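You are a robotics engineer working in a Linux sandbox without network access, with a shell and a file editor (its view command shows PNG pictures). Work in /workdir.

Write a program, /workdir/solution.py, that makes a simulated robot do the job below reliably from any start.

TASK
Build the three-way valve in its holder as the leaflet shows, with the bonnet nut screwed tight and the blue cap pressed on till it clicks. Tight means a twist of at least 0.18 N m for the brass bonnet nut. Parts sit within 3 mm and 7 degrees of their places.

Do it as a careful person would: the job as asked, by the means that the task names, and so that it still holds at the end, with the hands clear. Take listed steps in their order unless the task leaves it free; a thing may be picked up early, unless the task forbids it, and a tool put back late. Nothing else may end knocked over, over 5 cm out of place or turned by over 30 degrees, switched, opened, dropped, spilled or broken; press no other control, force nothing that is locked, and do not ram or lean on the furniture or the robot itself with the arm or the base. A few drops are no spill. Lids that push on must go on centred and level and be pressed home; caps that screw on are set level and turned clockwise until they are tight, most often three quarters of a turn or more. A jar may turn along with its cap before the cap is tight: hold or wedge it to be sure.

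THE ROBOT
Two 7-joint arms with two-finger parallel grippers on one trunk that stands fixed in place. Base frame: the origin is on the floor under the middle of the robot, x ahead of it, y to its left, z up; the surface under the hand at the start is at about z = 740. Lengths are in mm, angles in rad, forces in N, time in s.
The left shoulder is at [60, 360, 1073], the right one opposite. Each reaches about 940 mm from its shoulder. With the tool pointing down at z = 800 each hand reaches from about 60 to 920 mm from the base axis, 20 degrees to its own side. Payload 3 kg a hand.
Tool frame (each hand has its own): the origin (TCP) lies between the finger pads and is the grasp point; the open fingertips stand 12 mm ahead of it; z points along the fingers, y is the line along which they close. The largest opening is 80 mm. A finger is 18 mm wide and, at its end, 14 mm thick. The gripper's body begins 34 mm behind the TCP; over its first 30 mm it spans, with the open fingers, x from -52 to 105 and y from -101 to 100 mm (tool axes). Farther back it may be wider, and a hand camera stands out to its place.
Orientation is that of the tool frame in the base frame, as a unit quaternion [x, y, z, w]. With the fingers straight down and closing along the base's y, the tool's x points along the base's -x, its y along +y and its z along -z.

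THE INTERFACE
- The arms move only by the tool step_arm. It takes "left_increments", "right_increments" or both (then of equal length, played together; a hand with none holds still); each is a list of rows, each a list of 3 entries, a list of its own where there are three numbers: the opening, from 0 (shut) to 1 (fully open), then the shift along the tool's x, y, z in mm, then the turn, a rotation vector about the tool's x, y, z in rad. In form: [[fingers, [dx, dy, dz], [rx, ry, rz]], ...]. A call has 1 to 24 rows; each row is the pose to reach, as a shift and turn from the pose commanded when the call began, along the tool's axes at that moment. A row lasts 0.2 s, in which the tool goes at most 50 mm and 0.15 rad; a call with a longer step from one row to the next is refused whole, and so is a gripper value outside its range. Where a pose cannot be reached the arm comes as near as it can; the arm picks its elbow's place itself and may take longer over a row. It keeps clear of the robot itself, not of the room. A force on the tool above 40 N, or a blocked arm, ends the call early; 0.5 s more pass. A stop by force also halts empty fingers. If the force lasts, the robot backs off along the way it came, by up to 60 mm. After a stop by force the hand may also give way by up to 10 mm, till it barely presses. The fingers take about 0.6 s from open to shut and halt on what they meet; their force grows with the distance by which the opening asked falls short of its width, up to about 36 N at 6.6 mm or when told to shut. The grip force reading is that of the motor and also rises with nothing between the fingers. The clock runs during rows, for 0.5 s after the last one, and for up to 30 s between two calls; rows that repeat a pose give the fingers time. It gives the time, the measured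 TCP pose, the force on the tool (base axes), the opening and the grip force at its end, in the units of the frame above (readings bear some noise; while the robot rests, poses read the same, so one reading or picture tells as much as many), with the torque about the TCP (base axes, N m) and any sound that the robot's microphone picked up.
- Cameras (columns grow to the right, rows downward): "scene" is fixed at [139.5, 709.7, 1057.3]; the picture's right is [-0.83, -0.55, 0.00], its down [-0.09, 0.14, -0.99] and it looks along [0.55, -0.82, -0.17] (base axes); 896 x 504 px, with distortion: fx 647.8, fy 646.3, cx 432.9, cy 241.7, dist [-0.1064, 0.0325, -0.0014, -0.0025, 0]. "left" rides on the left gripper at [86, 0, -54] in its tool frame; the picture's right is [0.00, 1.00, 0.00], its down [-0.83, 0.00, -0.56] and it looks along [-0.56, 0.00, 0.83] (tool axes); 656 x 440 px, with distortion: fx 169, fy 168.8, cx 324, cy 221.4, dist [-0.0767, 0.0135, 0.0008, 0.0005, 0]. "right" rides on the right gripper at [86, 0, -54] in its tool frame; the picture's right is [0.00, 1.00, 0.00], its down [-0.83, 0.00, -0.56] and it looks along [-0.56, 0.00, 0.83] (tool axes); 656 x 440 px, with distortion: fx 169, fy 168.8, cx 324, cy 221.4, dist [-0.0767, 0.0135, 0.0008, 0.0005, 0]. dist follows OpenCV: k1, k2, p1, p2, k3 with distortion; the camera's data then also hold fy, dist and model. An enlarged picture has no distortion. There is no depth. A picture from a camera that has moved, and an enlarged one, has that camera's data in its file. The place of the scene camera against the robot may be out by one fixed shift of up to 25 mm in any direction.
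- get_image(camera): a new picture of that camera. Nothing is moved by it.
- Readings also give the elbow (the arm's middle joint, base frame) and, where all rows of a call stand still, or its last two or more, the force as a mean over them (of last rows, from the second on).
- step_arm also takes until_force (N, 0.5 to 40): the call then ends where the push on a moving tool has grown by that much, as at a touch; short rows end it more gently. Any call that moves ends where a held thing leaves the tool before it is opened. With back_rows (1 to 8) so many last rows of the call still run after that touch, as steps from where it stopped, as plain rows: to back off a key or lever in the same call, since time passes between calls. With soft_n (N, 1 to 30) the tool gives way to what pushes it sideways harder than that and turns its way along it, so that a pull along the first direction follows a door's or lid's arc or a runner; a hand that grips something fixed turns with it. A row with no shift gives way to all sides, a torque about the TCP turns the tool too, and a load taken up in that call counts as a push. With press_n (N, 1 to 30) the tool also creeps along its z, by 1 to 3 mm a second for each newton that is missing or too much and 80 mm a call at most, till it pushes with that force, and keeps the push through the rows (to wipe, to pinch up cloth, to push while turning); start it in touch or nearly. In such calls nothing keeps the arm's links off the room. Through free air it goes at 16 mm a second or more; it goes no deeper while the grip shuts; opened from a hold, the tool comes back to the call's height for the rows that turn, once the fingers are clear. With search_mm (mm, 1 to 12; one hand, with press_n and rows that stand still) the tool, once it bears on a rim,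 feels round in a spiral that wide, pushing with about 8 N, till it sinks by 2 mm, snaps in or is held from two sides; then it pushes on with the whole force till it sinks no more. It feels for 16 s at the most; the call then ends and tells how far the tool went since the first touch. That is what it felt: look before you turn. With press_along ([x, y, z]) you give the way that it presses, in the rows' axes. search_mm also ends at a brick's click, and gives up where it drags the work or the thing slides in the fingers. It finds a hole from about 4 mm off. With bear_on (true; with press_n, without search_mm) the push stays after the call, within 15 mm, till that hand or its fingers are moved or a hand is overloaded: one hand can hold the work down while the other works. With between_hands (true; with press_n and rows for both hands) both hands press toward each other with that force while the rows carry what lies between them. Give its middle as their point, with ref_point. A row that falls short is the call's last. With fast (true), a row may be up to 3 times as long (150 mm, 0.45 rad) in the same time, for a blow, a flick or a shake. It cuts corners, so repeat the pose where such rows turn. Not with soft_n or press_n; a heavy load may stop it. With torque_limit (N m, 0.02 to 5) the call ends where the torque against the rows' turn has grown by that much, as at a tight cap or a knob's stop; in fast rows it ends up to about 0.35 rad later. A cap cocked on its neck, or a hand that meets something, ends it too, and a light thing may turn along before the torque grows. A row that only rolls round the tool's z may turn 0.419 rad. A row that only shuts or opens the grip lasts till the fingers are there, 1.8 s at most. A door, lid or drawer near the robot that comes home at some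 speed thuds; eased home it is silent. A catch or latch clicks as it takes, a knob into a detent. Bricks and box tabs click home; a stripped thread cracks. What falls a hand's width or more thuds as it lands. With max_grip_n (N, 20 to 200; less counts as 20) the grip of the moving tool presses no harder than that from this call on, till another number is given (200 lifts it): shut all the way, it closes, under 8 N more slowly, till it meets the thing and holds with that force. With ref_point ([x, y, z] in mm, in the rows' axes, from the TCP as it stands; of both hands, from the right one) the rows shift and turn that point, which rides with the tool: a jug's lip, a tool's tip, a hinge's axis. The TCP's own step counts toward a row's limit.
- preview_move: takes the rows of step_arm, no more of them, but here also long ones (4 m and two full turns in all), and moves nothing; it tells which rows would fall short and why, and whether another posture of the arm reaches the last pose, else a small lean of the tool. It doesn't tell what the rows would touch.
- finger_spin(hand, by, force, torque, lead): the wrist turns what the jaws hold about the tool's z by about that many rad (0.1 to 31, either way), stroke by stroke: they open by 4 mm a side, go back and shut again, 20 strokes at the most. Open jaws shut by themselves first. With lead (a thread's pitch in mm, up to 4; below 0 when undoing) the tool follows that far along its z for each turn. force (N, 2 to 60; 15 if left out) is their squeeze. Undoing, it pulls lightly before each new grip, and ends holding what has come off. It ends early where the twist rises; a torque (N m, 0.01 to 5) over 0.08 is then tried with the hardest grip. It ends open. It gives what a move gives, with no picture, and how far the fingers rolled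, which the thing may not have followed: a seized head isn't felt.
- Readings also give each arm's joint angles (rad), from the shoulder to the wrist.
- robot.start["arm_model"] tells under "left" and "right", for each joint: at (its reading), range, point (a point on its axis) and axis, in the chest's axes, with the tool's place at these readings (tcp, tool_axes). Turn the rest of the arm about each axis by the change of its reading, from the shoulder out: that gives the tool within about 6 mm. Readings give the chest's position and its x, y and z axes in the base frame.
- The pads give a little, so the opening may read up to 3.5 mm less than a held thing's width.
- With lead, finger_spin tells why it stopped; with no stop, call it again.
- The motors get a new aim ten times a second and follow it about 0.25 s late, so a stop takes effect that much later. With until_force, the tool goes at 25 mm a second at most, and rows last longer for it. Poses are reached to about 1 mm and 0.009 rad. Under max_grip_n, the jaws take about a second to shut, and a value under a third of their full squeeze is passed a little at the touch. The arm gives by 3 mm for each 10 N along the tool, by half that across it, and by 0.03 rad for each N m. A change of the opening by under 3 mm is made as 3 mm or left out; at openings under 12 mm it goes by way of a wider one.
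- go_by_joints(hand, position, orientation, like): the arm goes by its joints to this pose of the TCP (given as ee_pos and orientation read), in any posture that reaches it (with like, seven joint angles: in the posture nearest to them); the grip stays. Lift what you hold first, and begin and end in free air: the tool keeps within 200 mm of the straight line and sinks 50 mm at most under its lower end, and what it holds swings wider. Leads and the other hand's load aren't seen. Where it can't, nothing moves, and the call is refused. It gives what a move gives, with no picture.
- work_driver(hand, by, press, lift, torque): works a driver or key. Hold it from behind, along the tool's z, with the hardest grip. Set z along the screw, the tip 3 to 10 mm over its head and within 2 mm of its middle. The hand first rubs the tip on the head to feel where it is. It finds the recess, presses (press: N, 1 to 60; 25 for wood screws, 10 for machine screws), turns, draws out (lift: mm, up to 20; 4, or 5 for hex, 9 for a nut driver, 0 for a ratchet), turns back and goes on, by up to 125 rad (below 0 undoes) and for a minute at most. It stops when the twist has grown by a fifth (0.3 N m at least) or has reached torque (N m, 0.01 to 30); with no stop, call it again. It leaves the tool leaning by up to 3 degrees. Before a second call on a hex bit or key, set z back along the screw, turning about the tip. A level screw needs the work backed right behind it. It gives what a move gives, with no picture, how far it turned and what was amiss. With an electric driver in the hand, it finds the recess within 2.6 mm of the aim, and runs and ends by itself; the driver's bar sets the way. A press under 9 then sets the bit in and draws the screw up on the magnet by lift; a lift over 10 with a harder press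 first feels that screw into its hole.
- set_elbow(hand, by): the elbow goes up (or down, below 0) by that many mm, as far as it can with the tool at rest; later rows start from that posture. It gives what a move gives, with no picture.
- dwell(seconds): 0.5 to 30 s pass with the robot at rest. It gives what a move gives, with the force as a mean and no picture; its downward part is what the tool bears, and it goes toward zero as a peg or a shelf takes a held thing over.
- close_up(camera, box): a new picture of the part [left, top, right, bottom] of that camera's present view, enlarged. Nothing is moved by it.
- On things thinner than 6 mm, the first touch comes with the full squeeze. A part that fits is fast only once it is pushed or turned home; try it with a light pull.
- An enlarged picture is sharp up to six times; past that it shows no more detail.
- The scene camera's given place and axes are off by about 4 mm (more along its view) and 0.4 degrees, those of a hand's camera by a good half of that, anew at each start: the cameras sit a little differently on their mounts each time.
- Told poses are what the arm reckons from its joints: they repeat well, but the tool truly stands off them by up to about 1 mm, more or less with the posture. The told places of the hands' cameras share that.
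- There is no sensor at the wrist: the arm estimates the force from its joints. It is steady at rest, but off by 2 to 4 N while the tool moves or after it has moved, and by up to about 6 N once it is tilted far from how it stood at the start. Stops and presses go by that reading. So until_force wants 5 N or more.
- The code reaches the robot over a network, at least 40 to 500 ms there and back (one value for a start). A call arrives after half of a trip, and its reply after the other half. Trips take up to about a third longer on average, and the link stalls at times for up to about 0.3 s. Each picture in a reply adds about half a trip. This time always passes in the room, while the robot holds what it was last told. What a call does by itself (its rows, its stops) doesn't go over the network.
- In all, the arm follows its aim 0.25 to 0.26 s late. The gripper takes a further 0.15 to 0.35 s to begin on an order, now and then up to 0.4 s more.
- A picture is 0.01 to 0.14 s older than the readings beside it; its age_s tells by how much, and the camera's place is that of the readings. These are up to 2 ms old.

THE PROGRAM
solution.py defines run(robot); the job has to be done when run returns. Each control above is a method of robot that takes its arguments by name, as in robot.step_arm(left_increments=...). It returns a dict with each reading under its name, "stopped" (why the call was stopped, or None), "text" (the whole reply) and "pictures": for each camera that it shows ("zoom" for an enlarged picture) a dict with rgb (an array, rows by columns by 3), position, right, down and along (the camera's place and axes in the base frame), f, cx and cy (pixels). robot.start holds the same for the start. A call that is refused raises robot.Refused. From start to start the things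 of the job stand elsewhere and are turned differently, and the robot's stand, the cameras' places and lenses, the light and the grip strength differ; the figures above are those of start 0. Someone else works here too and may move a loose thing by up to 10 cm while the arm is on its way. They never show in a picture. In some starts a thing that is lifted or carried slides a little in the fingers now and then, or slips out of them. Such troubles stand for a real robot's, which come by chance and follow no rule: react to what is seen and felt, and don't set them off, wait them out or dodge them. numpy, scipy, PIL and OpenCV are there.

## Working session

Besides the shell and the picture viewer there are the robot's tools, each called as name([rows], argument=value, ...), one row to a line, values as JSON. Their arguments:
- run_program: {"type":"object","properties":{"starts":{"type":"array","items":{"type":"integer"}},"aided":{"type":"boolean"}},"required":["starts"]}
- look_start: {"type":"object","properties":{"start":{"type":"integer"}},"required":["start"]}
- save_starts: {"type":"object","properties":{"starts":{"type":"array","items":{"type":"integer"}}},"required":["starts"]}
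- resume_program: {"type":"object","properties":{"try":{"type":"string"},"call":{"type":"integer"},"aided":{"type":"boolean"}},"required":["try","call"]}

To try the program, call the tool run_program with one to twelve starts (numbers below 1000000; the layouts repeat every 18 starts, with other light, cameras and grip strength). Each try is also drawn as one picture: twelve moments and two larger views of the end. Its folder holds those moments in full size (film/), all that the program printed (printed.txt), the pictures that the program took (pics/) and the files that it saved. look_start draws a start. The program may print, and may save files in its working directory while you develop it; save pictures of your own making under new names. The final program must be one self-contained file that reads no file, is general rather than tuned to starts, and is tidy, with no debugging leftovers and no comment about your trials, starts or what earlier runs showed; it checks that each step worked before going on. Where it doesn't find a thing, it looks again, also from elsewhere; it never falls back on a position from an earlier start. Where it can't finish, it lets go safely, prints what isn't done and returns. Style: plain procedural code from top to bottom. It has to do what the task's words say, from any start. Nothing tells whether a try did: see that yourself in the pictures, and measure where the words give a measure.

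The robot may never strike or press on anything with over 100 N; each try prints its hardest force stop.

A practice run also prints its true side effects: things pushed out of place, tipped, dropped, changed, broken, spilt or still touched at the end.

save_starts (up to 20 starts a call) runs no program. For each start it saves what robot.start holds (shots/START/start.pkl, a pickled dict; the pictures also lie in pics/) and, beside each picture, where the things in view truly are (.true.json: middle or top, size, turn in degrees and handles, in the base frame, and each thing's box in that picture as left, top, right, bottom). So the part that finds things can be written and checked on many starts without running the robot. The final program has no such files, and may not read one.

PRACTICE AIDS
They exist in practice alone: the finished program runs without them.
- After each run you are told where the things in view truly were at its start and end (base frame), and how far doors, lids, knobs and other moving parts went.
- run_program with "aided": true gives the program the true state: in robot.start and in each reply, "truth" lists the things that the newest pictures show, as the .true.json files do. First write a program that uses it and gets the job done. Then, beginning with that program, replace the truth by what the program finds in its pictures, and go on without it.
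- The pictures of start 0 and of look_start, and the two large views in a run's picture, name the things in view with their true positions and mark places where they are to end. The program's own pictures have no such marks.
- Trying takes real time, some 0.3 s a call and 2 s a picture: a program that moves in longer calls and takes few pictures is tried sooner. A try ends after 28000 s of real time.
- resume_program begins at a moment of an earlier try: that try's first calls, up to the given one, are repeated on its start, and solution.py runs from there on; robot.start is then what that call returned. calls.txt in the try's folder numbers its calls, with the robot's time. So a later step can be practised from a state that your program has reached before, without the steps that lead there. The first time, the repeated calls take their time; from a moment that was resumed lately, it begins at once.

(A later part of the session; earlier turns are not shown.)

View /tmp/a.png

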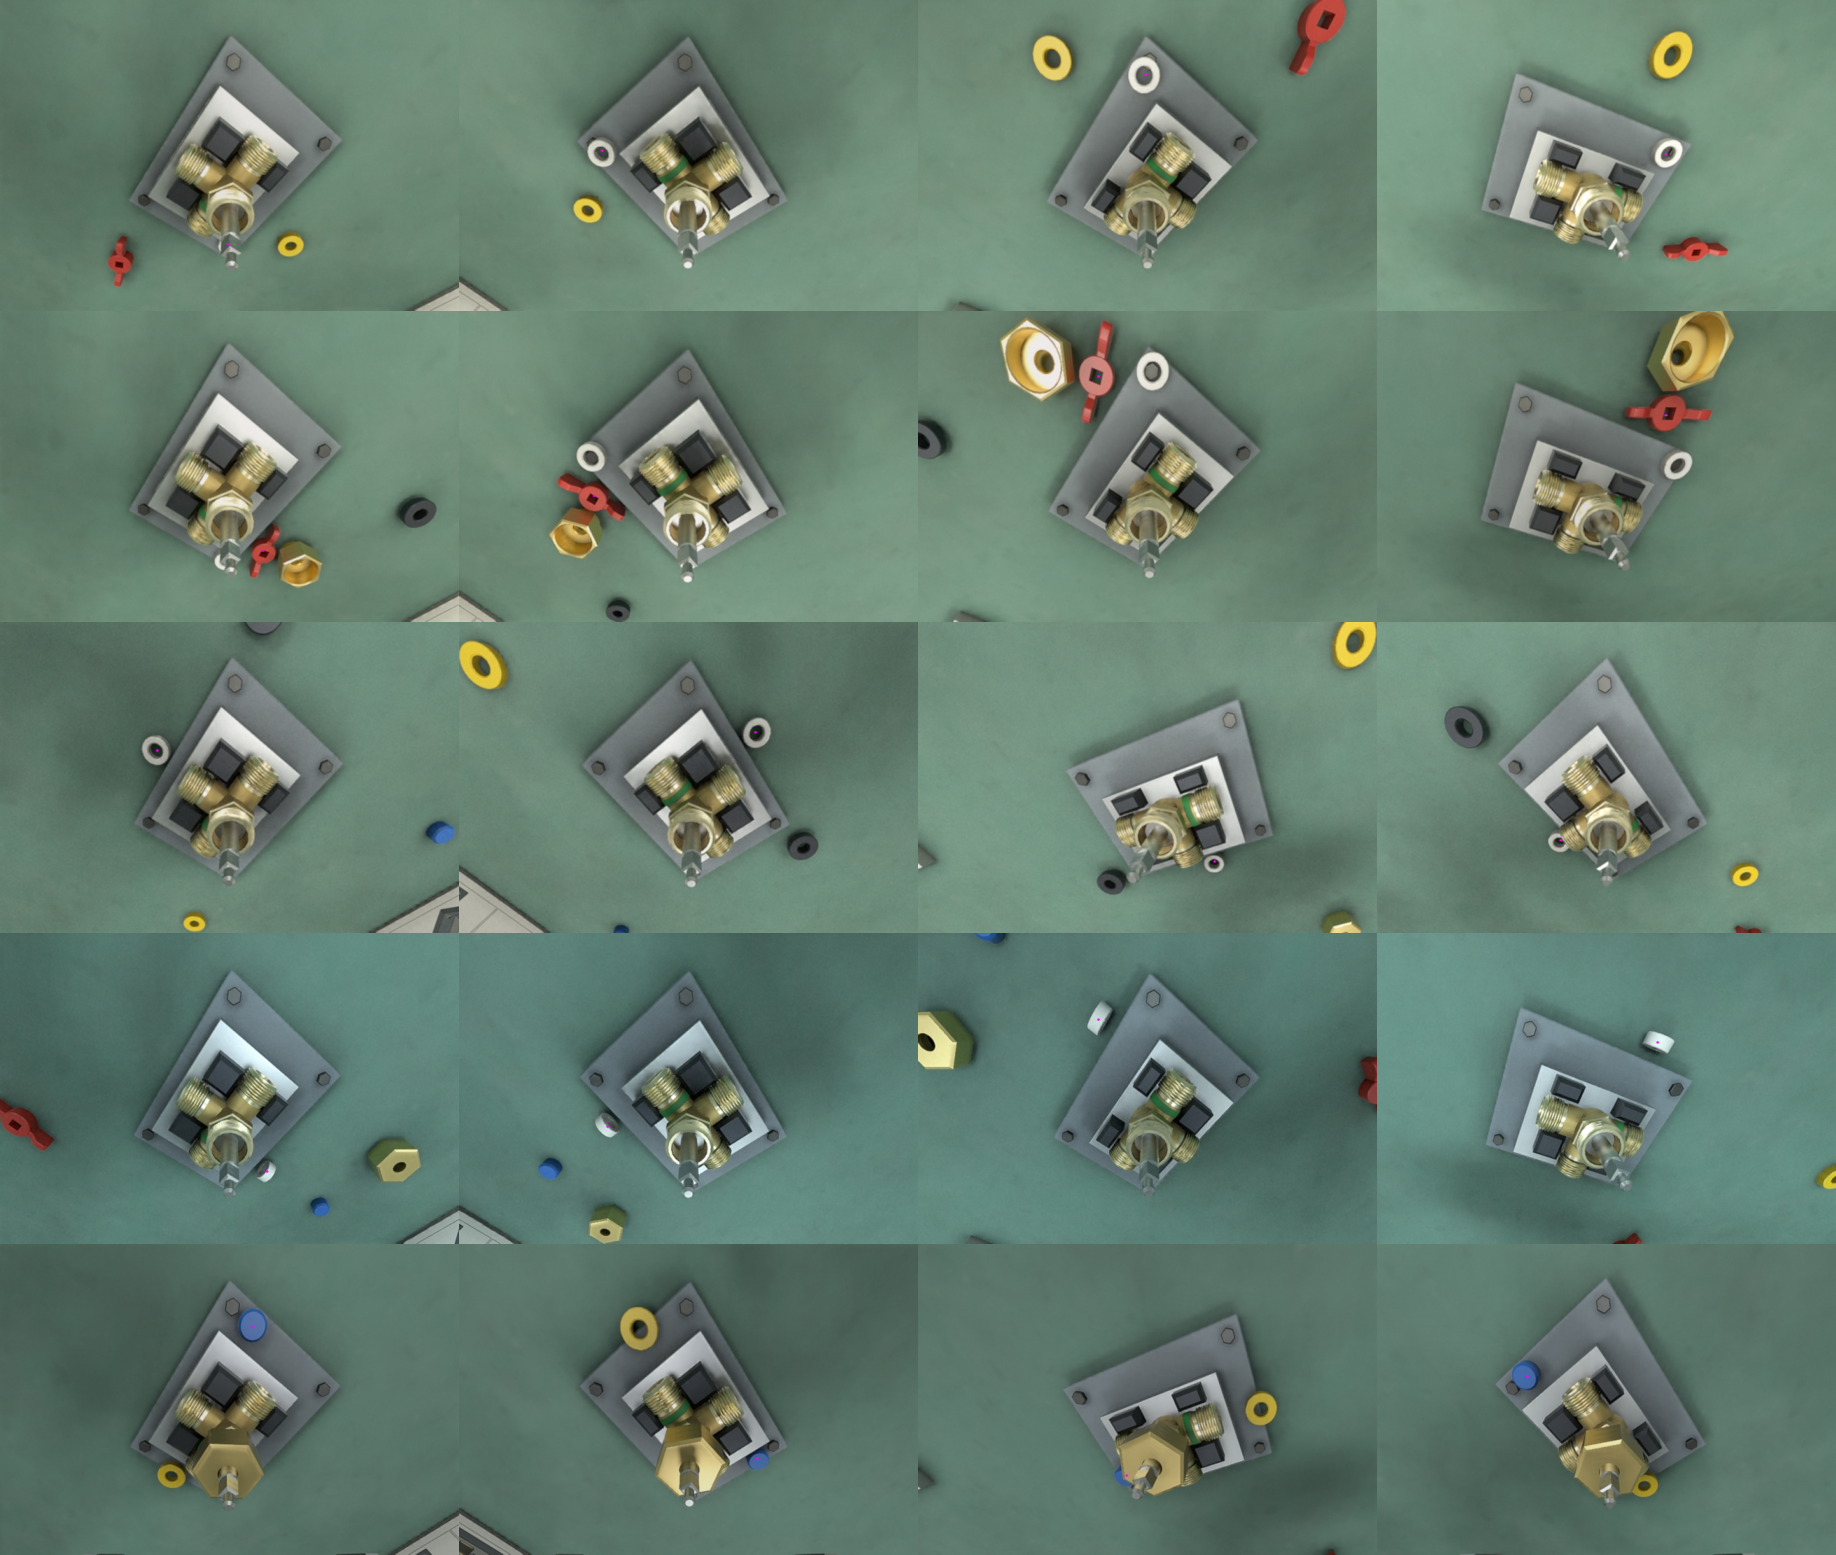

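```bash
cd /workdir && wc -l src/*.py && cat src/10_const.py src/20_fit.py
```

```text
  105 src/10_const.py
  282 src/20_fit.py
   71 src/25_models.py
  149 src/30_find.py
  209 src/40_robot.py
  217 src/50_plan.py
  194 src/60_look.py
  419 src/70_task.py
 1646 total
"""Builds the three-way valve in its holder.

The hand cameras are calibrated on the fingers, and all things are located by fitting solid models to the
edges in the pictures. Each part is measured on the table, in the hand and in its place.
Lengths are in mm, angles in rad, forces in N; poses are 4 x 4 matrices.
"""
import cv2
import numpy as np
from scipy import ndimage
from scipy.spatial.transform import Rotation

TABLE = 740.0
EDGE_CONTRAST = 0.03
GOOD_MATCH, FAIR_MATCH = 0.67, 0.52
PORTS = (0, -np.pi / 2, np.pi)
ORDER = ("body", "stem", "packing", "gland", "nut", "dust", "handle", "cap")
KEYED = ("body", "stem", "handle")

# The map of the table: its cells' size and middles.
CELL = 2.0
MAP_X, MAP_Y = np.meshgrid(np.arange(200, 1100, CELL), np.arange(-650, 650, CELL), indexing="ij")
MAP_CELLS = np.dstack([MAP_X, MAP_Y, np.full(MAP_X.shape, TABLE)])

TABLE_COLOUR = [(-0.11, 0.11), (-0.08, 0.08), (-1.2, 0.7)]

# For each thing, the largest first: its turn of symmetry, its radius, the height of its most telling face, and the
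# ranges of its colour against that of the table (log green/red, log green/blue, log brightness).
LOOKS = {
    "holder": (2 * np.pi, 60, 15, [(-0.4, -0.1), (-0.3, 0.0), (-3, 3)]),
    "stand": (np.pi / 2, 28, 14, [(-0.35, -0.17), (-0.16, 0.02), (0.05, 3)]),
    "body": (2 * np.pi, 26, 20, [(-0.7, -0.15), (0.12, 0.65), (-3, 3)]),
    "stem": (np.pi / 2, 9, 22, [(-0.35, -0.12), (-0.2, 0.02), (-0.3, 3)]),
    "nut": (np.pi / 3, 18, 18, [(-0.6, -0.18), (-0.15, 0.65), (-3, 3)]),
    "handle": (np.pi, 14, 9, [(-3, -0.65), (-0.3, 0.25), (-3, 3)]),
    "gland": (0, 13, 10, [(-0.32, -0.12), (-0.3, -0.08), (-3, 0.05)]),
    "dust": (0, 12, 7, [(-0.7, -0.25), (0.6, 3), (-3, 3)]),
    "packing": (0, 10, 7, [(-0.35, -0.17), (-0.16, 0.02), (-0.1, 3)]),
    "cap": (0, 9, 9, [(-0.15, 1), (-3, -0.4), (-3, 3)]),
}
MIRRORING = {"stem": 0.7}

HANDS = ("left", "right")
SIDE = {"left": 1, "right": -1}
PARKING = {"left": (380, 430, 1000), "right": (380, -410, 1000)}
DOWN = np.diag([-1.0, 1.0, -1.0])
UPPER_ARM, FOREARM, REACH = 326.6, 392.8, 710.0
TILTS = np.radians([0, 8, 14, 20, 25, 30, 34, -14, -24, -32, -40, -49])
RESTING_TILTS = np.radians(np.arange(-52, 51, 2))

# The hand camera: its place and pitch in the tool frame, and the lens of its full picture.
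CAMERA_PLACE, CAMERA_PITCH = (85.3, 0, -55), np.radians(34.25)
LENS_F, LENS_CENTRE, LENS_BEND, PICTURE = 169.0, np.array([324, 221.4]), (-0.0767, 0.0135), np.array([656, 440])
SURVEY_BOXES = ([130, 0, 330, 135], [318, 0, 518, 135], [130, 130, 330, 265], [318, 130, 518, 265])

# Edges of a fingertip in the tool frame, with y counted outward from the pad's face.
FINGER_LINES = np.array([[[7.24, 1.5, 10.37], [7.39, 8.0, 10.42]], [[8.68, 9.43, -5.2], [8.56, 9.48, 9.01]],
                         [[8.63, 14.37, -4.51], [8.55, 14.34, 8.02]], [[-8.62, 0.79, -5.91], [-8.67, 7.29, -6.06]],
                         [[8.0, 8.04, -6.22], [-8.0, 8.03, -6.25]]])

# For each part: the height over its foot that the pads' ends grip, and the good grips, each as the turn of the
# hand against the part (in degrees) and the width there.
GRIPS = {
    "body": (35.0, [(angle, 28.0) for angle in range(30, 360, 60)]),
    "stem": (60.7, [(angle, 7.0) for angle in range(0, 360, 90)]),
    "packing": (7.0, [(angle, 19.2) for angle in range(0, 360, 10)]),
    "gland": (8.5, [(angle, 26.0) for angle in range(0, 360, 10)]),
    "nut": (13.0, [(angle, 34.0) for angle in range(30, 360, 60)]),
    "dust": (5.2, [(angle, 24.0) for angle in range(0, 360, 10)]),
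    "handle": (5.2, [(end + angle, 22.0) for end in (0, 180) for angle in range(-33, 34, 11)] + [(90, 56.0), (270, 56.0)]),
    "cap": (5.2, [(angle, 18.0) for angle in range(0, 360, 10)]),
}

# For each part that has fallen over: the bars that can be gripped across, each as a point, its axis and its width.
BARS = {
    "body": [((0, 0, 43), 2, 28), ((0, -30, 12), 1, 23.6), ((30, 0, 12), 0, 23.6), ((-30, 0, 12), 0, 23.6)],
    "stem": [((0, 0, 42), 2, 10), ((0, 0, 12), 2, 19.2)],
    "packing": [((0, 0, 4), 2, 19.2)],
    "gland": [((0, 0, 8), 2, 26)],
    "nut": [((0, 0, 11), 2, 39)],
    "dust": [((0, 0, 4), 2, 24)],
    "handle": [((0, 0, 10), 2, 55)],
    "cap": [((0, 0, 5), 2, 18)],
}
SKEWS = np.radians([0, 20, -20, 40, -40])

# The ways in which a part can rest other than upright: its turn about its axis and how far it is tipped, in degrees.
UPRIGHT = [(0, 0)]
TUMBLES = {
    "body": [(-90, 90), (45, 122), (135, 122), (90, 133), (0, 133), (180, 133), (0, 180)],
    "stem": [(0, 90), (45, 90)],
    "packing": [(0, 90)],
    "gland": [(0, 180), (0, 90)],
    "nut": [(0, 180), (0, 90)],
    "dust": [(0, 90)],
    "handle": [(0, 180), (90, 154), (75, 90), (90, 90), (105, 90)],
    "cap": [(0, 180), (0, 90)],
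}

# The height of each part's foot over the holder's when it is in its place, and the part's own height.
SEATS = {"body": 30.8, "stem": 47.6, "packing": 71.3, "gland": 79, "nut": 72.8, "dust": 95, "handle": 103, "cap": 115.6}
HEIGHTS = {"holder": 30, "stand": 14, "body": 51, "stem": 76, "packing": 8, "gland": 12, "nut": 22, "dust": 8,
           "handle": 16, "cap": 12}
MIDDLES = {"body": (0, -6, 19)}
NUT_TWIST = 0.4
HANDLE_PLAY = np.radians(6)
# ---------------------------------------------------------------- poses

def unit(v):
    return v / np.linalg.norm(v, axis=-1, keepdims=True)


def turn(vector):
    return Rotation.from_rotvec(np.asarray(vector, float)).as_matrix()


def pose_of(position=(0, 0, 0), axes=None):
    pose = np.eye(4)
    pose[:3, 3] = position
    if axes is not None:
        pose[:3, :3] = axes
    return pose


def upright(x, y, z, yaw=0.0):
    return pose_of((x, y, z), turn([0, 0, yaw]))


def shifted(pose, shift):
    """The pose moved along the axes of the frame that it is given in."""
    return pose_of(shift) @ pose


def carry(pose, points):
    return np.asarray(points, float) @ pose[:3, :3].T + pose[:3, 3]


def wrap(angle, period=2 * np.pi):
    return (angle + period / 2) % period - period / 2


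def yaw_of(pose):
    return np.arctan2(pose[1, 0] - pose[0, 1], pose[0, 0] + pose[1, 1])


def heading_of(vector):
    return np.arctan2(vector[1], vector[0])


def angle_between(one, other):
    return Rotation.from_matrix(one[:3, :3] @ other[:3, :3].T).magnitude()


def lean_of(pose):
    return np.arccos(np.clip(pose[2, 2], -1, 1))


# ---------------------------------------------------------------- solid models

def solid(profile, sides=None, pose=None, hole=False):
    """Round about z, with (radius, z) as its profile; or a prism whose sides stand out by the profile."""
    return {"profile": np.array(profile, float), "sides": sides, "hole": hole,
            "pose": np.eye(4) if pose is None else pose}


def polygon(distances, phase=0.0):
    angles = phase + 2 * np.pi * np.arange(len(distances)) / len(distances)
    return np.stack([np.cos(angles), np.sin(angles)], 1), np.array(distances, float)


def block(x, y, z, chamfer=0.0):
    """A box over the given ranges, with its top edges chamfered."""
    profile = [(0, z[0]), (0, z[1] - chamfer)] + ([(-chamfer, z[1])] if chamfer else [])
    return solid(profile, polygon([x[1], y[1], -x[0], -y[0]]))


def plate(corners, thickness):
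    """A flat piece across y, with these (x, z) corners counterclockwise."""
    corners = np.array(corners, float)
    normals = unit(np.roll(corners, -1, 0) - corners) @ [[0, -1], [1, 0]]
    return solid([(0, -thickness / 2), (0, thickness / 2)], (normals, (normals * corners).sum(1)),
                 pose_of(axes=turn([np.pi / 2, 0, 0])))


def placed(model, pose):
    return [dict(part, pose=pose @ part["pose"]) for part in model]


def inside(model, points, slack=0.15):
    flat = points.reshape(-1, 3).T.astype(np.float32)
    filled, hollow = np.zeros((2, flat.shape[1]), bool)
    for part in model:
        back = np.linalg.inv(part["pose"]).astype(np.float32)
        radii, heights = part["profile"].T
        give = -slack if part["hole"] else slack
        z = back[2, :3] @ flat + back[2, 3]
        level = np.flatnonzero((z > heights[0] + give) & (z < heights[-1] - give))
        across = back[:2, :3] @ flat[:, level] + back[:2, 3:]
        if part["sides"] is None:
            out = np.sqrt((across * across).sum(0))
        else:
            out = (part["sides"][0] @ across - part["sides"][1][:, None]).max(0, initial=-99)
        (hollow if part["hole"] else filled)[level[out < np.interp(z[level], heights, radii) - give]] = True
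    return (filled & ~hollow).reshape(points.shape[:-1])


def solid_edges(part, eye, spacing):
    """Points and directions along the rims, corners and contours of one solid, in its own frame."""
    lines, points, tangents = [], [], []
    profile = part["profile"]
    if part["sides"] is None:
        for radius, z in profile:
            angles = np.linspace(0, 2 * np.pi, max(8, int(2 * np.pi * radius / spacing)), endpoint=False)
            points.append(np.stack([radius * np.cos(angles), radius * np.sin(angles), 0 * angles + z], 1))
            tangents.append(np.stack([-np.sin(angles), np.cos(angles), 0 * angles], 1))
        for (r0, z0), (r1, z1) in zip(profile[:-1], profile[1:]):
            if z1 - z0 < 0.5 or part["hole"]:
                continue
            cosine = (r0 + (r1 - r0) / (z1 - z0) * (eye[2] - z0)) / max(np.hypot(eye[0], eye[1]), 1e-6)
            if abs(cosine) < 1:
                for angle in np.arctan2(eye[1], eye[0]) + np.array([-1, 1]) * np.arccos(cosine):
                    c, s = np.cos(angle), np.sin(angle)
                    lines.append(([r0 * c, r0 * s, z0], [r1 * c, r1 * s, z1]))
    else:
        normals, distances = part["sides"]
        pairs = np.stack([normals, np.roll(normals, -1, 0)], 1)
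        loops = []
        for grown, z in profile:
            offsets = np.stack([distances, np.roll(distances, -1)], 1) + grown
            corners = np.linalg.solve(pairs, offsets[..., None])[..., 0]
            loops.append(np.column_stack([corners, np.full(len(corners), z)]))
            lines += zip(loops[-1], np.roll(loops[-1], -1, 0))
        for lower, upper in zip(loops[:-1], loops[1:]):
            lines += zip(lower, upper)
    line_points, line_tangents = along_lines(lines, spacing)
    return np.vstack(points + [line_points]), np.vstack(tangents + [line_tangents])


def along_lines(lines, spacing):
    points, tangents = [np.zeros((0, 3))], [np.zeros((0, 3))]
    for start, end in np.array(lines, float):
        count = int(np.linalg.norm(end - start) / spacing)
        if count:
            points.append(start + np.outer((np.arange(count) + 0.5) / count, end - start))
            tangents.append(np.tile(unit(end - start), (count, 1)))
    return np.vstack(points), np.vstack(tangents)


def hidden(model, points, eye):
    steps = np.cumsum(np.linspace(0.3, 2.7, 60))
    return inside(model, points[:, None] + steps[:, None] * unit(eye - points)[:, None]).any(1)


def visible_edges(model, pose, view, spacing):
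    """The edges of a model that a view shows, in the model's frame."""
    back = np.linalg.inv(pose)
    eye = carry(back, view["pose"][:3, 3])
    points, tangents = [], []
    for part in model:
        p, t = solid_edges(part, carry(np.linalg.inv(part["pose"]), eye), spacing)
        points.append(carry(part["pose"], p))
        tangents.append(t @ part["pose"][:3, :3].T)
    points, tangents = np.vstack(points), np.vstack(tangents)
    shown = in_picture(view, project(view, carry(pose, points)), 3)
    points, tangents = points[shown], tangents[shown]
    shown = ~hidden(model, points, eye)
    for cover in view["covers"]:
        shown &= ~hidden(placed(cover, back), points, eye)
    return points[shown], tangents[shown]


# ---------------------------------------------------------------- pictures

def project(view, points):
    local = carry(np.linalg.inv(view["pose"]), points)
    return view["f"] * local[..., :2] / np.maximum(local[..., 2:], 1.0) + view["centre"]


def in_picture(view, pixels, margin=0):
    return ((pixels > margin) & (pixels < np.array(view["image"].shape[1::-1]) - 1 - margin)).all(-1)


def sample(image, pixels):
    flat = pixels.reshape(-1, 2).astype(np.float32)
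    grid = np.pad(flat, ((0, -len(flat) % 1024 + 1024), (0, 0))).reshape(-1, 1024, 2)
    values = cv2.remap(image, grid, None, cv2.INTER_LINEAR, borderMode=cv2.BORDER_REPLICATE)
    return values.reshape((-1,) + image.shape[2:])[:len(flat)].reshape(pixels.shape[:-1] + image.shape[2:])


def projected_edges(view, pose, points, tangents):
    """Pixels and picture normals of model edges."""
    pixels = project(view, carry(pose, points))
    along = unit(project(view, carry(pose, points + 0.05 * tangents)) - pixels + 1e-9)
    return pixels, np.stack([-along[..., 1], along[..., 0]], -1)


def nearest_edges(view, pixels, normals, reach):
    """How far along each normal the picture has an edge, and a weight that is 0 where it has none."""
    offsets = np.arange(-reach - 1.5, reach + 1.6, 0.5)
    along = np.stack([normals[:, 1], -normals[:, 0]], 1)
    line = pixels[:, None] + offsets[:, None] * normals[:, None]
    colours = sum(sample(view["image"], line + k * along[:, None]) for k in (-1.5, 0, 1.5)) / 3
    change = np.linalg.norm(colours[:, 4:] - colours[:, :-4], axis=-1)
    level = colours[:, 2:-2].mean(-1)
    before, here, after = change[:, :-2], change[:, 1:-1], change[:, 2:]
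    offsets = offsets[3:-3]
    contrast = here / (level[:, 1:-1] + 40)
    peak = (here >= before) & (here > after) & (contrast > EDGE_CONTRAST)
    strength = np.minimum(contrast / (4 * EDGE_CONTRAST), 1)
    best = (peak * np.sqrt(contrast) * np.exp(-(offsets / reach) ** 2)).argmax(1)
    pick = (np.arange(len(pixels)), best)
    fine = 0.25 * (before[pick] - after[pick]) / np.minimum(before[pick] - 2 * here[pick] + after[pick], -1e-6)
    return offsets[best] + fine * peak[pick], strength[pick] * peak[pick]


def fit_edges(views, edges, pose, spread, reaches, prior=None):
    """Moves a pose till the edges lie on those of the pictures.

    edges(view, pose) gives the model's points and directions; spread holds how far the shifts and turns
    (along the frame's axes) may leave the prior. Returns the pose and the share of edges that were found.
    """
    prior = pose if prior is None else prior
    stiffness = 1 / np.maximum(spread, 1e-6) ** 2
    for number, reach in enumerate(reaches):
        if number % 3 == 0:
            shapes = [edges(view, pose) for view in views]
        slopes, gaps, weights = [np.zeros((0, 6))], [np.zeros(0)], [np.zeros(0)]
        for view, (points, tangents) in zip(views, shapes):
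            if not len(points):
                continue
            pixels, normals = projected_edges(view, pose, points, tangents)
            gap, weight = nearest_edges(view, pixels, normals, reach)
            spots = carry(pose, points)
            slope = np.stack([((project(view, spots + 0.01 * axis) - pixels) * normals).sum(1) / 0.01
                              for axis in np.eye(3)], 1)
            slopes.append(np.hstack([slope, np.cross(spots - pose[:3, 3], slope)]))
            gaps.append(gap)
            weights.append(weight)
        slope, gap, weight = np.vstack(slopes), np.concatenate(gaps), np.concatenate(weights)
        if len(gap) < 10:
            return pose, 0.0
        off = np.r_[pose[:3, 3] - prior[:3, 3], Rotation.from_matrix(pose[:3, :3] @ prior[:3, :3].T).as_rotvec()]
        step = np.zeros(6)
        for width in (0.6 * reach, 0.4 * reach, 0.25 * reach):
            trust = 0.1 * weight / (1 + ((gap - slope @ step) / max(width, 0.5)) ** 2) ** 2
            step = np.linalg.solve(slope.T @ (trust[:, None] * slope) + np.diag(stiffness),
                                   slope.T @ (trust * gap) - stiffness * off)
        pose = pose_of(pose[:3, 3] + step[:3], turn(step[3:]) @ pose[:3, :3])
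    return pose, float(np.mean((weight > 0) & (np.abs(gap - slope @ step) < 1.0)))


def edge_field(view, blur):
    """The direction of the picture's edges as a doubled angle, spread over so many pixels."""
    blur = max(1, int(round(blur)))
    if blur not in view["fields"]:
        image = view["image"]
        gx, gy = (cv2.Sobel(image, cv2.CV_32F, dx, 1 - dx) / 4 for dx in (1, 0))
        xx, yy, xy = (gx * gx).sum(2), (gy * gy).sum(2), (gx * gy).sum(2)
        floor = (3 * EDGE_CONTRAST * (image.mean(2) + 40)) ** 2
        field = np.dstack([xx - yy, 2 * xy]) / (xx + yy + floor)[..., None]
        view["fields"][blur] = cv2.GaussianBlur(field, (0, 0), blur) * np.hypot(blur, 1.5) / 1.5
    return view["fields"][blur]


def scan_edges(views, edges, pose, shifts, tolerance):
    """How well the edges match the pictures, from 0 to about 1, at each of these shifts of a pose."""
    total, count = np.zeros(len(shifts)), 0
    for view in views:
        points, tangents = edges(view, pose)
        if len(points) < 8:
            continue
        _, normals = projected_edges(view, pose, points, tangents)
        doubled = np.stack([normals[:, 0] ** 2 - normals[:, 1] ** 2, 2 * normals[:, 0] * normals[:, 1]], 1)
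        pixels = project(view, carry(pose, points) + shifts[:, None])
        field = edge_field(view, tolerance * pixels_per_mm(view, pose[:3, 3]))
        match = np.minimum((sample(field, pixels) * doubled).sum(-1), 1.0) * in_picture(view, pixels)
        total += match.sum(1)
        count += len(points)
    return total / max(count, 1)


def pixels_per_mm(view, point):
    return view["f"] / max(carry(np.linalg.inv(view["pose"]), point)[2], 30.0)


def grid(step, x, y, z=0.0):
    ranges = [step * np.arange(-int(r / step), int(r / step) + 1) for r in (x, y, z)]
    return np.stack(np.meshgrid(*ranges), -1).reshape(-1, 3)
```

```bash
cd /workdir && cat src/25_models.py src/30_find.py
```

```text
# ---------------------------------------------------------------- the things

def port_axis(azimuth, height):
    return upright(0, 0, height, azimuth) @ pose_of(axes=turn([0, np.pi / 2, 0]))


def ring(radius, bottom, top):
    return [solid([(radius, bottom + 0.3), (radius, top - 0.5), (radius - 0.5, top)]),
            solid([(5.3, 0), (5.3, top - 0.8), (6.1, top)], hole=True)]


def holder_model():
    model = [block((-70, 70), (-52, 52), (0, 11.7)), block((-46, 46), (-42, 26), (11.7, 30))]
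    for side in (-1, 1):
        for x, y in (((12.4, 32), (-32, -12.4)), ((14.1, 34), (12.4, 24))):
            model.append(block(sorted(side * np.array(x)), y, (30, 44.5), 2.4))
    return model


def body_model():
    model = [solid([(13.8, 0.5), (13.8, 28)]), solid([(0, 28), (0, 35.2), (-0.8, 36)], polygon([13.75] * 6)),
             solid([(12.5, 36), (12.5, 39.2)]), solid([(14, 39.2), (14, 48.6), (12.2, 50.5)]),
             solid([(9.9, 20), (9.9, 49.8), (10.6, 50.5)], hole=True)]
    for azimuth in PORTS:
        axis = port_axis(azimuth, 12)
        model += [solid([(10.6, 8), (10.6, 24.4)], pose=axis), solid([(11.8, 24.4), (11.8, 36), (9.9, 38)], pose=axis),
                  solid([(7.6, 25), (7.6, 38)], pose=axis, hole=True)]
    return model


def stem_model():
    return [solid([(9.6, 0.5), (9.6, 23), (9, 23.6)]), solid([(5, 23.6), (5, 53.6), (4.2, 54.5)]),
            solid([(0, 54.5), (0, 65.4), (-0.9, 66.3)], polygon([3.5] * 4)),
            solid([(2.3, 66.3), (2.3, 72), (2.8, 73), (2.8, 74.5), (1.7, 76)])]


def handle_model():
    wing = [plate([(9, 0.3), (26.5, 0.3), (28.2, 12.5), (26.2, 15.7), (19, 15.7), (9, 8.4)], 5.4)]
    hub = [solid([(11, 0.3), (11, 11.4), (10.4, 12)]), solid([(0, 0), (0, 12)], polygon([3.8] * 4), hole=True)]
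    return hub + wing + placed(wing, upright(0, 0, 0, np.pi))


MODELS = {
    "holder": holder_model(),
    "stand": [block((-26, 26), (-26, 26), (0, 14)), solid([(10.3, 2), (10.3, 14)], hole=True)],
    "body": body_model(),
    "stem": stem_model(),
    "packing": ring(9.6, 0, 8),
    "gland": ring(13, 4, 12) + [solid([(9.5, 0), (9.5, 4.3)])],
    "nut": [solid([(0, 0), (0, 20.3), (-1.7, 22)], polygon([17] * 6)),
            solid([(14.4, 0), (14.4, 18)], hole=True), solid([(5.6, 17), (5.6, 22)], hole=True)],
    "dust": ring(12, 0, 8),
    "handle": handle_model(),
    "cap": [solid([(9, 0), (9, 9.7), (7.5, 12)]), solid([(3.7, 0), (2.9, 0.9), (2.9, 9)], hole=True)],
}
PIECES = {name: [carry(part["pose"], solid_edges(part, np.array([0, 0, 999]), 1.5)[0]) for part in model]
          for name, model in MODELS.items()}
OUTLINES = {name: np.vstack(pieces) for name, pieces in PIECES.items()}


def middle(name, pose):
    return carry(pose, MIDDLES.get(name, [0, 0, HEIGHTS[name] / 2]))


def rest_poses(name, tumble, point):
    """The poses of a thing that rests in one way with its middle over a point, at all turns that differ."""
    spin, tip = np.radians(tumble)
    pose = pose_of(axes=turn([0, tip, 0]) @ turn([0, 0, spin]))
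    pose[:3, 3] = -middle(name, pose) * [1, 1, 0] - [0, 0, carry(pose, OUTLINES[name])[:, 2].min() if tip else 0]
    period = LOOKS[name][0] if tumble[1] % 180 == 0 else 2 * np.pi
    return [upright(*point, yaw) @ pose for yaw in np.arange(0, max(period - 1e-3, 1e-3), np.radians(10))]
# ---------------------------------------------------------------- finding things

def tones(view):
    """The picture's colours against that of the table."""
    if "tones" not in view:
        logs = np.log(view["image"] + 6)
        both = np.dstack([logs[..., 1] - logs[..., 0], logs[..., 1] - logs[..., 2], logs.mean(2)])
        spots = both[::4, ::4].reshape(-1, 3)
        green = spots[(spots[:, 0] > 0.17) & (spots[:, 0] < 0.5) & (spots[:, 1] > 0.02) & (spots[:, 1] < 0.25)]
        view["tones"] = both - (np.median(green, 0) if len(green) > 200 else np.array([0.29, 0.12, 4.6], np.float32))
    return view["tones"]


def coloured(view, ranges):
    low, high = np.array(ranges, float).T
    return cv2.inRange(tones(view), low, high).astype(np.float32) / 255


def cells_near(point, radius):
    return np.hypot(MAP_X - point[0], MAP_Y - point[1]) < radius


def cells_under(points):
    cells = np.round((points[..., :2] - [MAP_X[0, 0], MAP_Y[0, 0]]) / CELL).astype(int)
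    return tuple(np.clip(cells, 0, np.array(MAP_X.shape) - 1).T)


def on_map(views, ranges, height):
    """For each view, which cells of the map it shows at this height, and which of them have the colour."""
    for view in views:
        pixels = project(view, MAP_CELLS + [0, 0, height])
        shown = in_picture(view, pixels)
        yield shown, shown * cv2.remap(coloured(view, ranges), pixels.astype(np.float32), None, cv2.INTER_LINEAR)


def bare_table(views):
    bare = np.any([green > 0.5 for _, green in on_map(views, TABLE_COLOUR, 0)], 0)
    return ndimage.binary_opening(bare, np.ones((3, 3)))


def wider_than(cells, size, margin=0):
    """Those of the cells that belong to a patch of at least this size (mm)."""
    count = 2 * int(size / CELL / 2) + 1
    return ndimage.maximum_filter(ndimage.minimum_filter(cells, count, mode="nearest"), count + 2 * int(margin / CELL))


def furniture_heights(bare):
    """The heights of large things: the leaflet rises steeply from its near edge, and a wall may end the table."""
    large = wider_than(~np.pad(bare, 80, "edge"), 70)
    labels, _ = ndimage.label(large)
    areas = np.bincount(labels.ravel()) * CELL ** 2
    large = (large & (areas[labels] > 35000))[80:-80, 80:-80] & (np.cumsum(bare, 0) > 20)
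    depth = np.cumsum(large, 0) * CELL
    heights = large * np.minimum(5 + 2 * ndimage.maximum_filter1d(depth, 41, 1), 270)
    return np.where(bare.sum(0) < 20, 270, heights)


def open_table(bare, furniture):
    """The cells where loose things can be."""
    closed = ndimage.minimum_filter(ndimage.maximum_filter(bare, 25), 25, mode="constant")
    return ndimage.minimum_filter(ndimage.binary_fill_holes(closed) & (furniture == 0), 9)


def colour_peaks(views, name, allowed, count):
    """The likeliest places of a thing by its colour and size, each with the middle of its patch of colour."""
    _, radius, height, ranges = LOOKS[name]
    seen, hits = 0, 0
    for (shown, tinted), (_, green) in zip(on_map(views, ranges, height), on_map(views, TABLE_COLOUR, height)):
        larger = wider_than(ndimage.maximum_filter(shown & (green < 0.5), 3), 3 * radius + 15, 2)
        seen, hits = seen + (shown & ~larger), hits + tinted * ~larger
    share = (hits / np.maximum(seen, 1)).astype(np.float32)
    blurred = [cv2.GaussianBlur(share, (0, 0), k * radius / CELL) for k in (0.6, 1.3)]
    score = (blurred[0] - blurred[1]) * allowed
    peaks = np.flatnonzero((score == ndimage.maximum_filter(score, int(2 * radius / CELL))) & (score > 0.04))
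    places = MAP_CELLS.reshape(-1, 3)[peaks[np.argsort(-score.flat[peaks])][:count]]
    around = 0.75 * np.ptp(OUTLINES[name], axis=0).max()
    return [(place, np.average(MAP_CELLS, (0, 1), share * allowed * cells_near(place, around) + 1e-9))
            for place in places]


def model_edges(model, spacing):
    return lambda view, pose: visible_edges(model, pose, view, spacing)


def refine(views, model, pose, spread, reach, prior=None):
    """Fits a model from a pose that is within about reach (mm) of the truth."""
    scale = np.mean([pixels_per_mm(view, pose[:3, 3]) for view in views])
    reaches = np.maximum(np.array([1, 0.8, 0.6, 0.4, 0.3, 0.2]) * reach * scale, 2)
    return fit_edges(views, model_edges(model, max(0.6, 3 / scale)), pose, np.array(spread, float), reaches, prior)


def best_match(views, model, poses, shifts, tolerance):
    scores = np.array([scan_edges(views, model_edges(model, 2 * tolerance), pose, shifts, tolerance)
                       for pose in poses])
    which, shift = np.unravel_index(scores.argmax(), scores.shape)
    return shifted(poses[which], shifts[shift])


def showing(views, point, count=3):
    """The sharpest of the views that show a point."""
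    views = [view for view in views if in_picture(view, project(view, point), 12)]
    return sorted(views, key=lambda view: -pixels_per_mm(view, point))[:count]


def share_of(marks, region):
    return marks[region].sum() / max(region.sum(), 1)


def filling(views, name, pose):
    """How well a thing's outline is filled, up to 1: with its own colour, not the table's, and none spilling over."""
    scores = []
    for view in views:
        outside = np.ones(view["image"].shape[:2], np.uint8)
        for points in PIECES[name]:
            cv2.fillConvexPoly(outside, cv2.convexHull(np.int32(project(view, carry(pose, points)) + 0.5)), 0)
        away = cv2.distanceTransform(outside, cv2.DIST_L2, 3) / pixels_per_mm(view, pose[:3, 3])
        own, matt = coloured(view, LOOKS[name][3]), 1 - MIRRORING.get(name, 0)
        within, near, far = away == 0, (away > 1) & (away < 6), (away > 14) & (away < 20)
        gaps = matt * share_of(coloured(view, TABLE_COLOUR), within)
        lack = max(1 - share_of(own, within) / (0.1 + 0.25 * matt), 0)
        scores.append(max(1 - gaps - 0.7 * lack - max(share_of(own, near) - share_of(own, far), 0), 0))
    return np.mean(scores)


def match_resting(views, name, poses, span, tolerance):
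    """The best fit of a thing that rests within a span (mm) of one of these poses, and its quality up to 1."""
    start = best_match(views, MODELS[name], poses, grid(tolerance, span, span), tolerance)
    rocking = 0 if abs(start[2, 2]) > 0.999 else 0.06
    spread = [9, 9, 0.5, rocking, rocking, 0.3 * (len(poses) > 1)]
    pose, share = refine(views, MODELS[name], start, spread, 2.3 * tolerance)
    return pose, (share + filling(views, name, pose)) / 2


def search(views, name, allowed):
    """The matches of a thing in these views, each as a pose and its quality, the best first."""
    _, radius, height, _ = LOOKS[name]
    fits = []
    for peak, centre in colour_peaks(views, name, allowed, 5):
        near = showing(views, peak + [0, 0, height])
        for tumble in UPRIGHT + TUMBLES.get(name, []) if near else []:
            point = centre if tumble[1] or name == "body" else peak
            span = 18 if name == "stem" and tumble[1] else min(3 + 0.45 * radius, 14)
            fits.append(match_resting(near, name, rest_poses(name, tumble, point), span, 0.6 + max(radius, span) / 30))
            if DEBUG and fits[-1][1] < .66 and fits[-1][1] > .5: print('   ', name, tumble, point[:2], fits[-1][0][:3, 3].round(1), round(fits[-1][1], 2))
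            if not tumble[1] and fits[-1][1] > GOOD_MATCH:
                break
        if any(quality > GOOD_MATCH for _, quality in fits):
            break
    return sorted(fits, key=lambda fit: -fit[1] - 0.03 * fit[0][2, 2])
```

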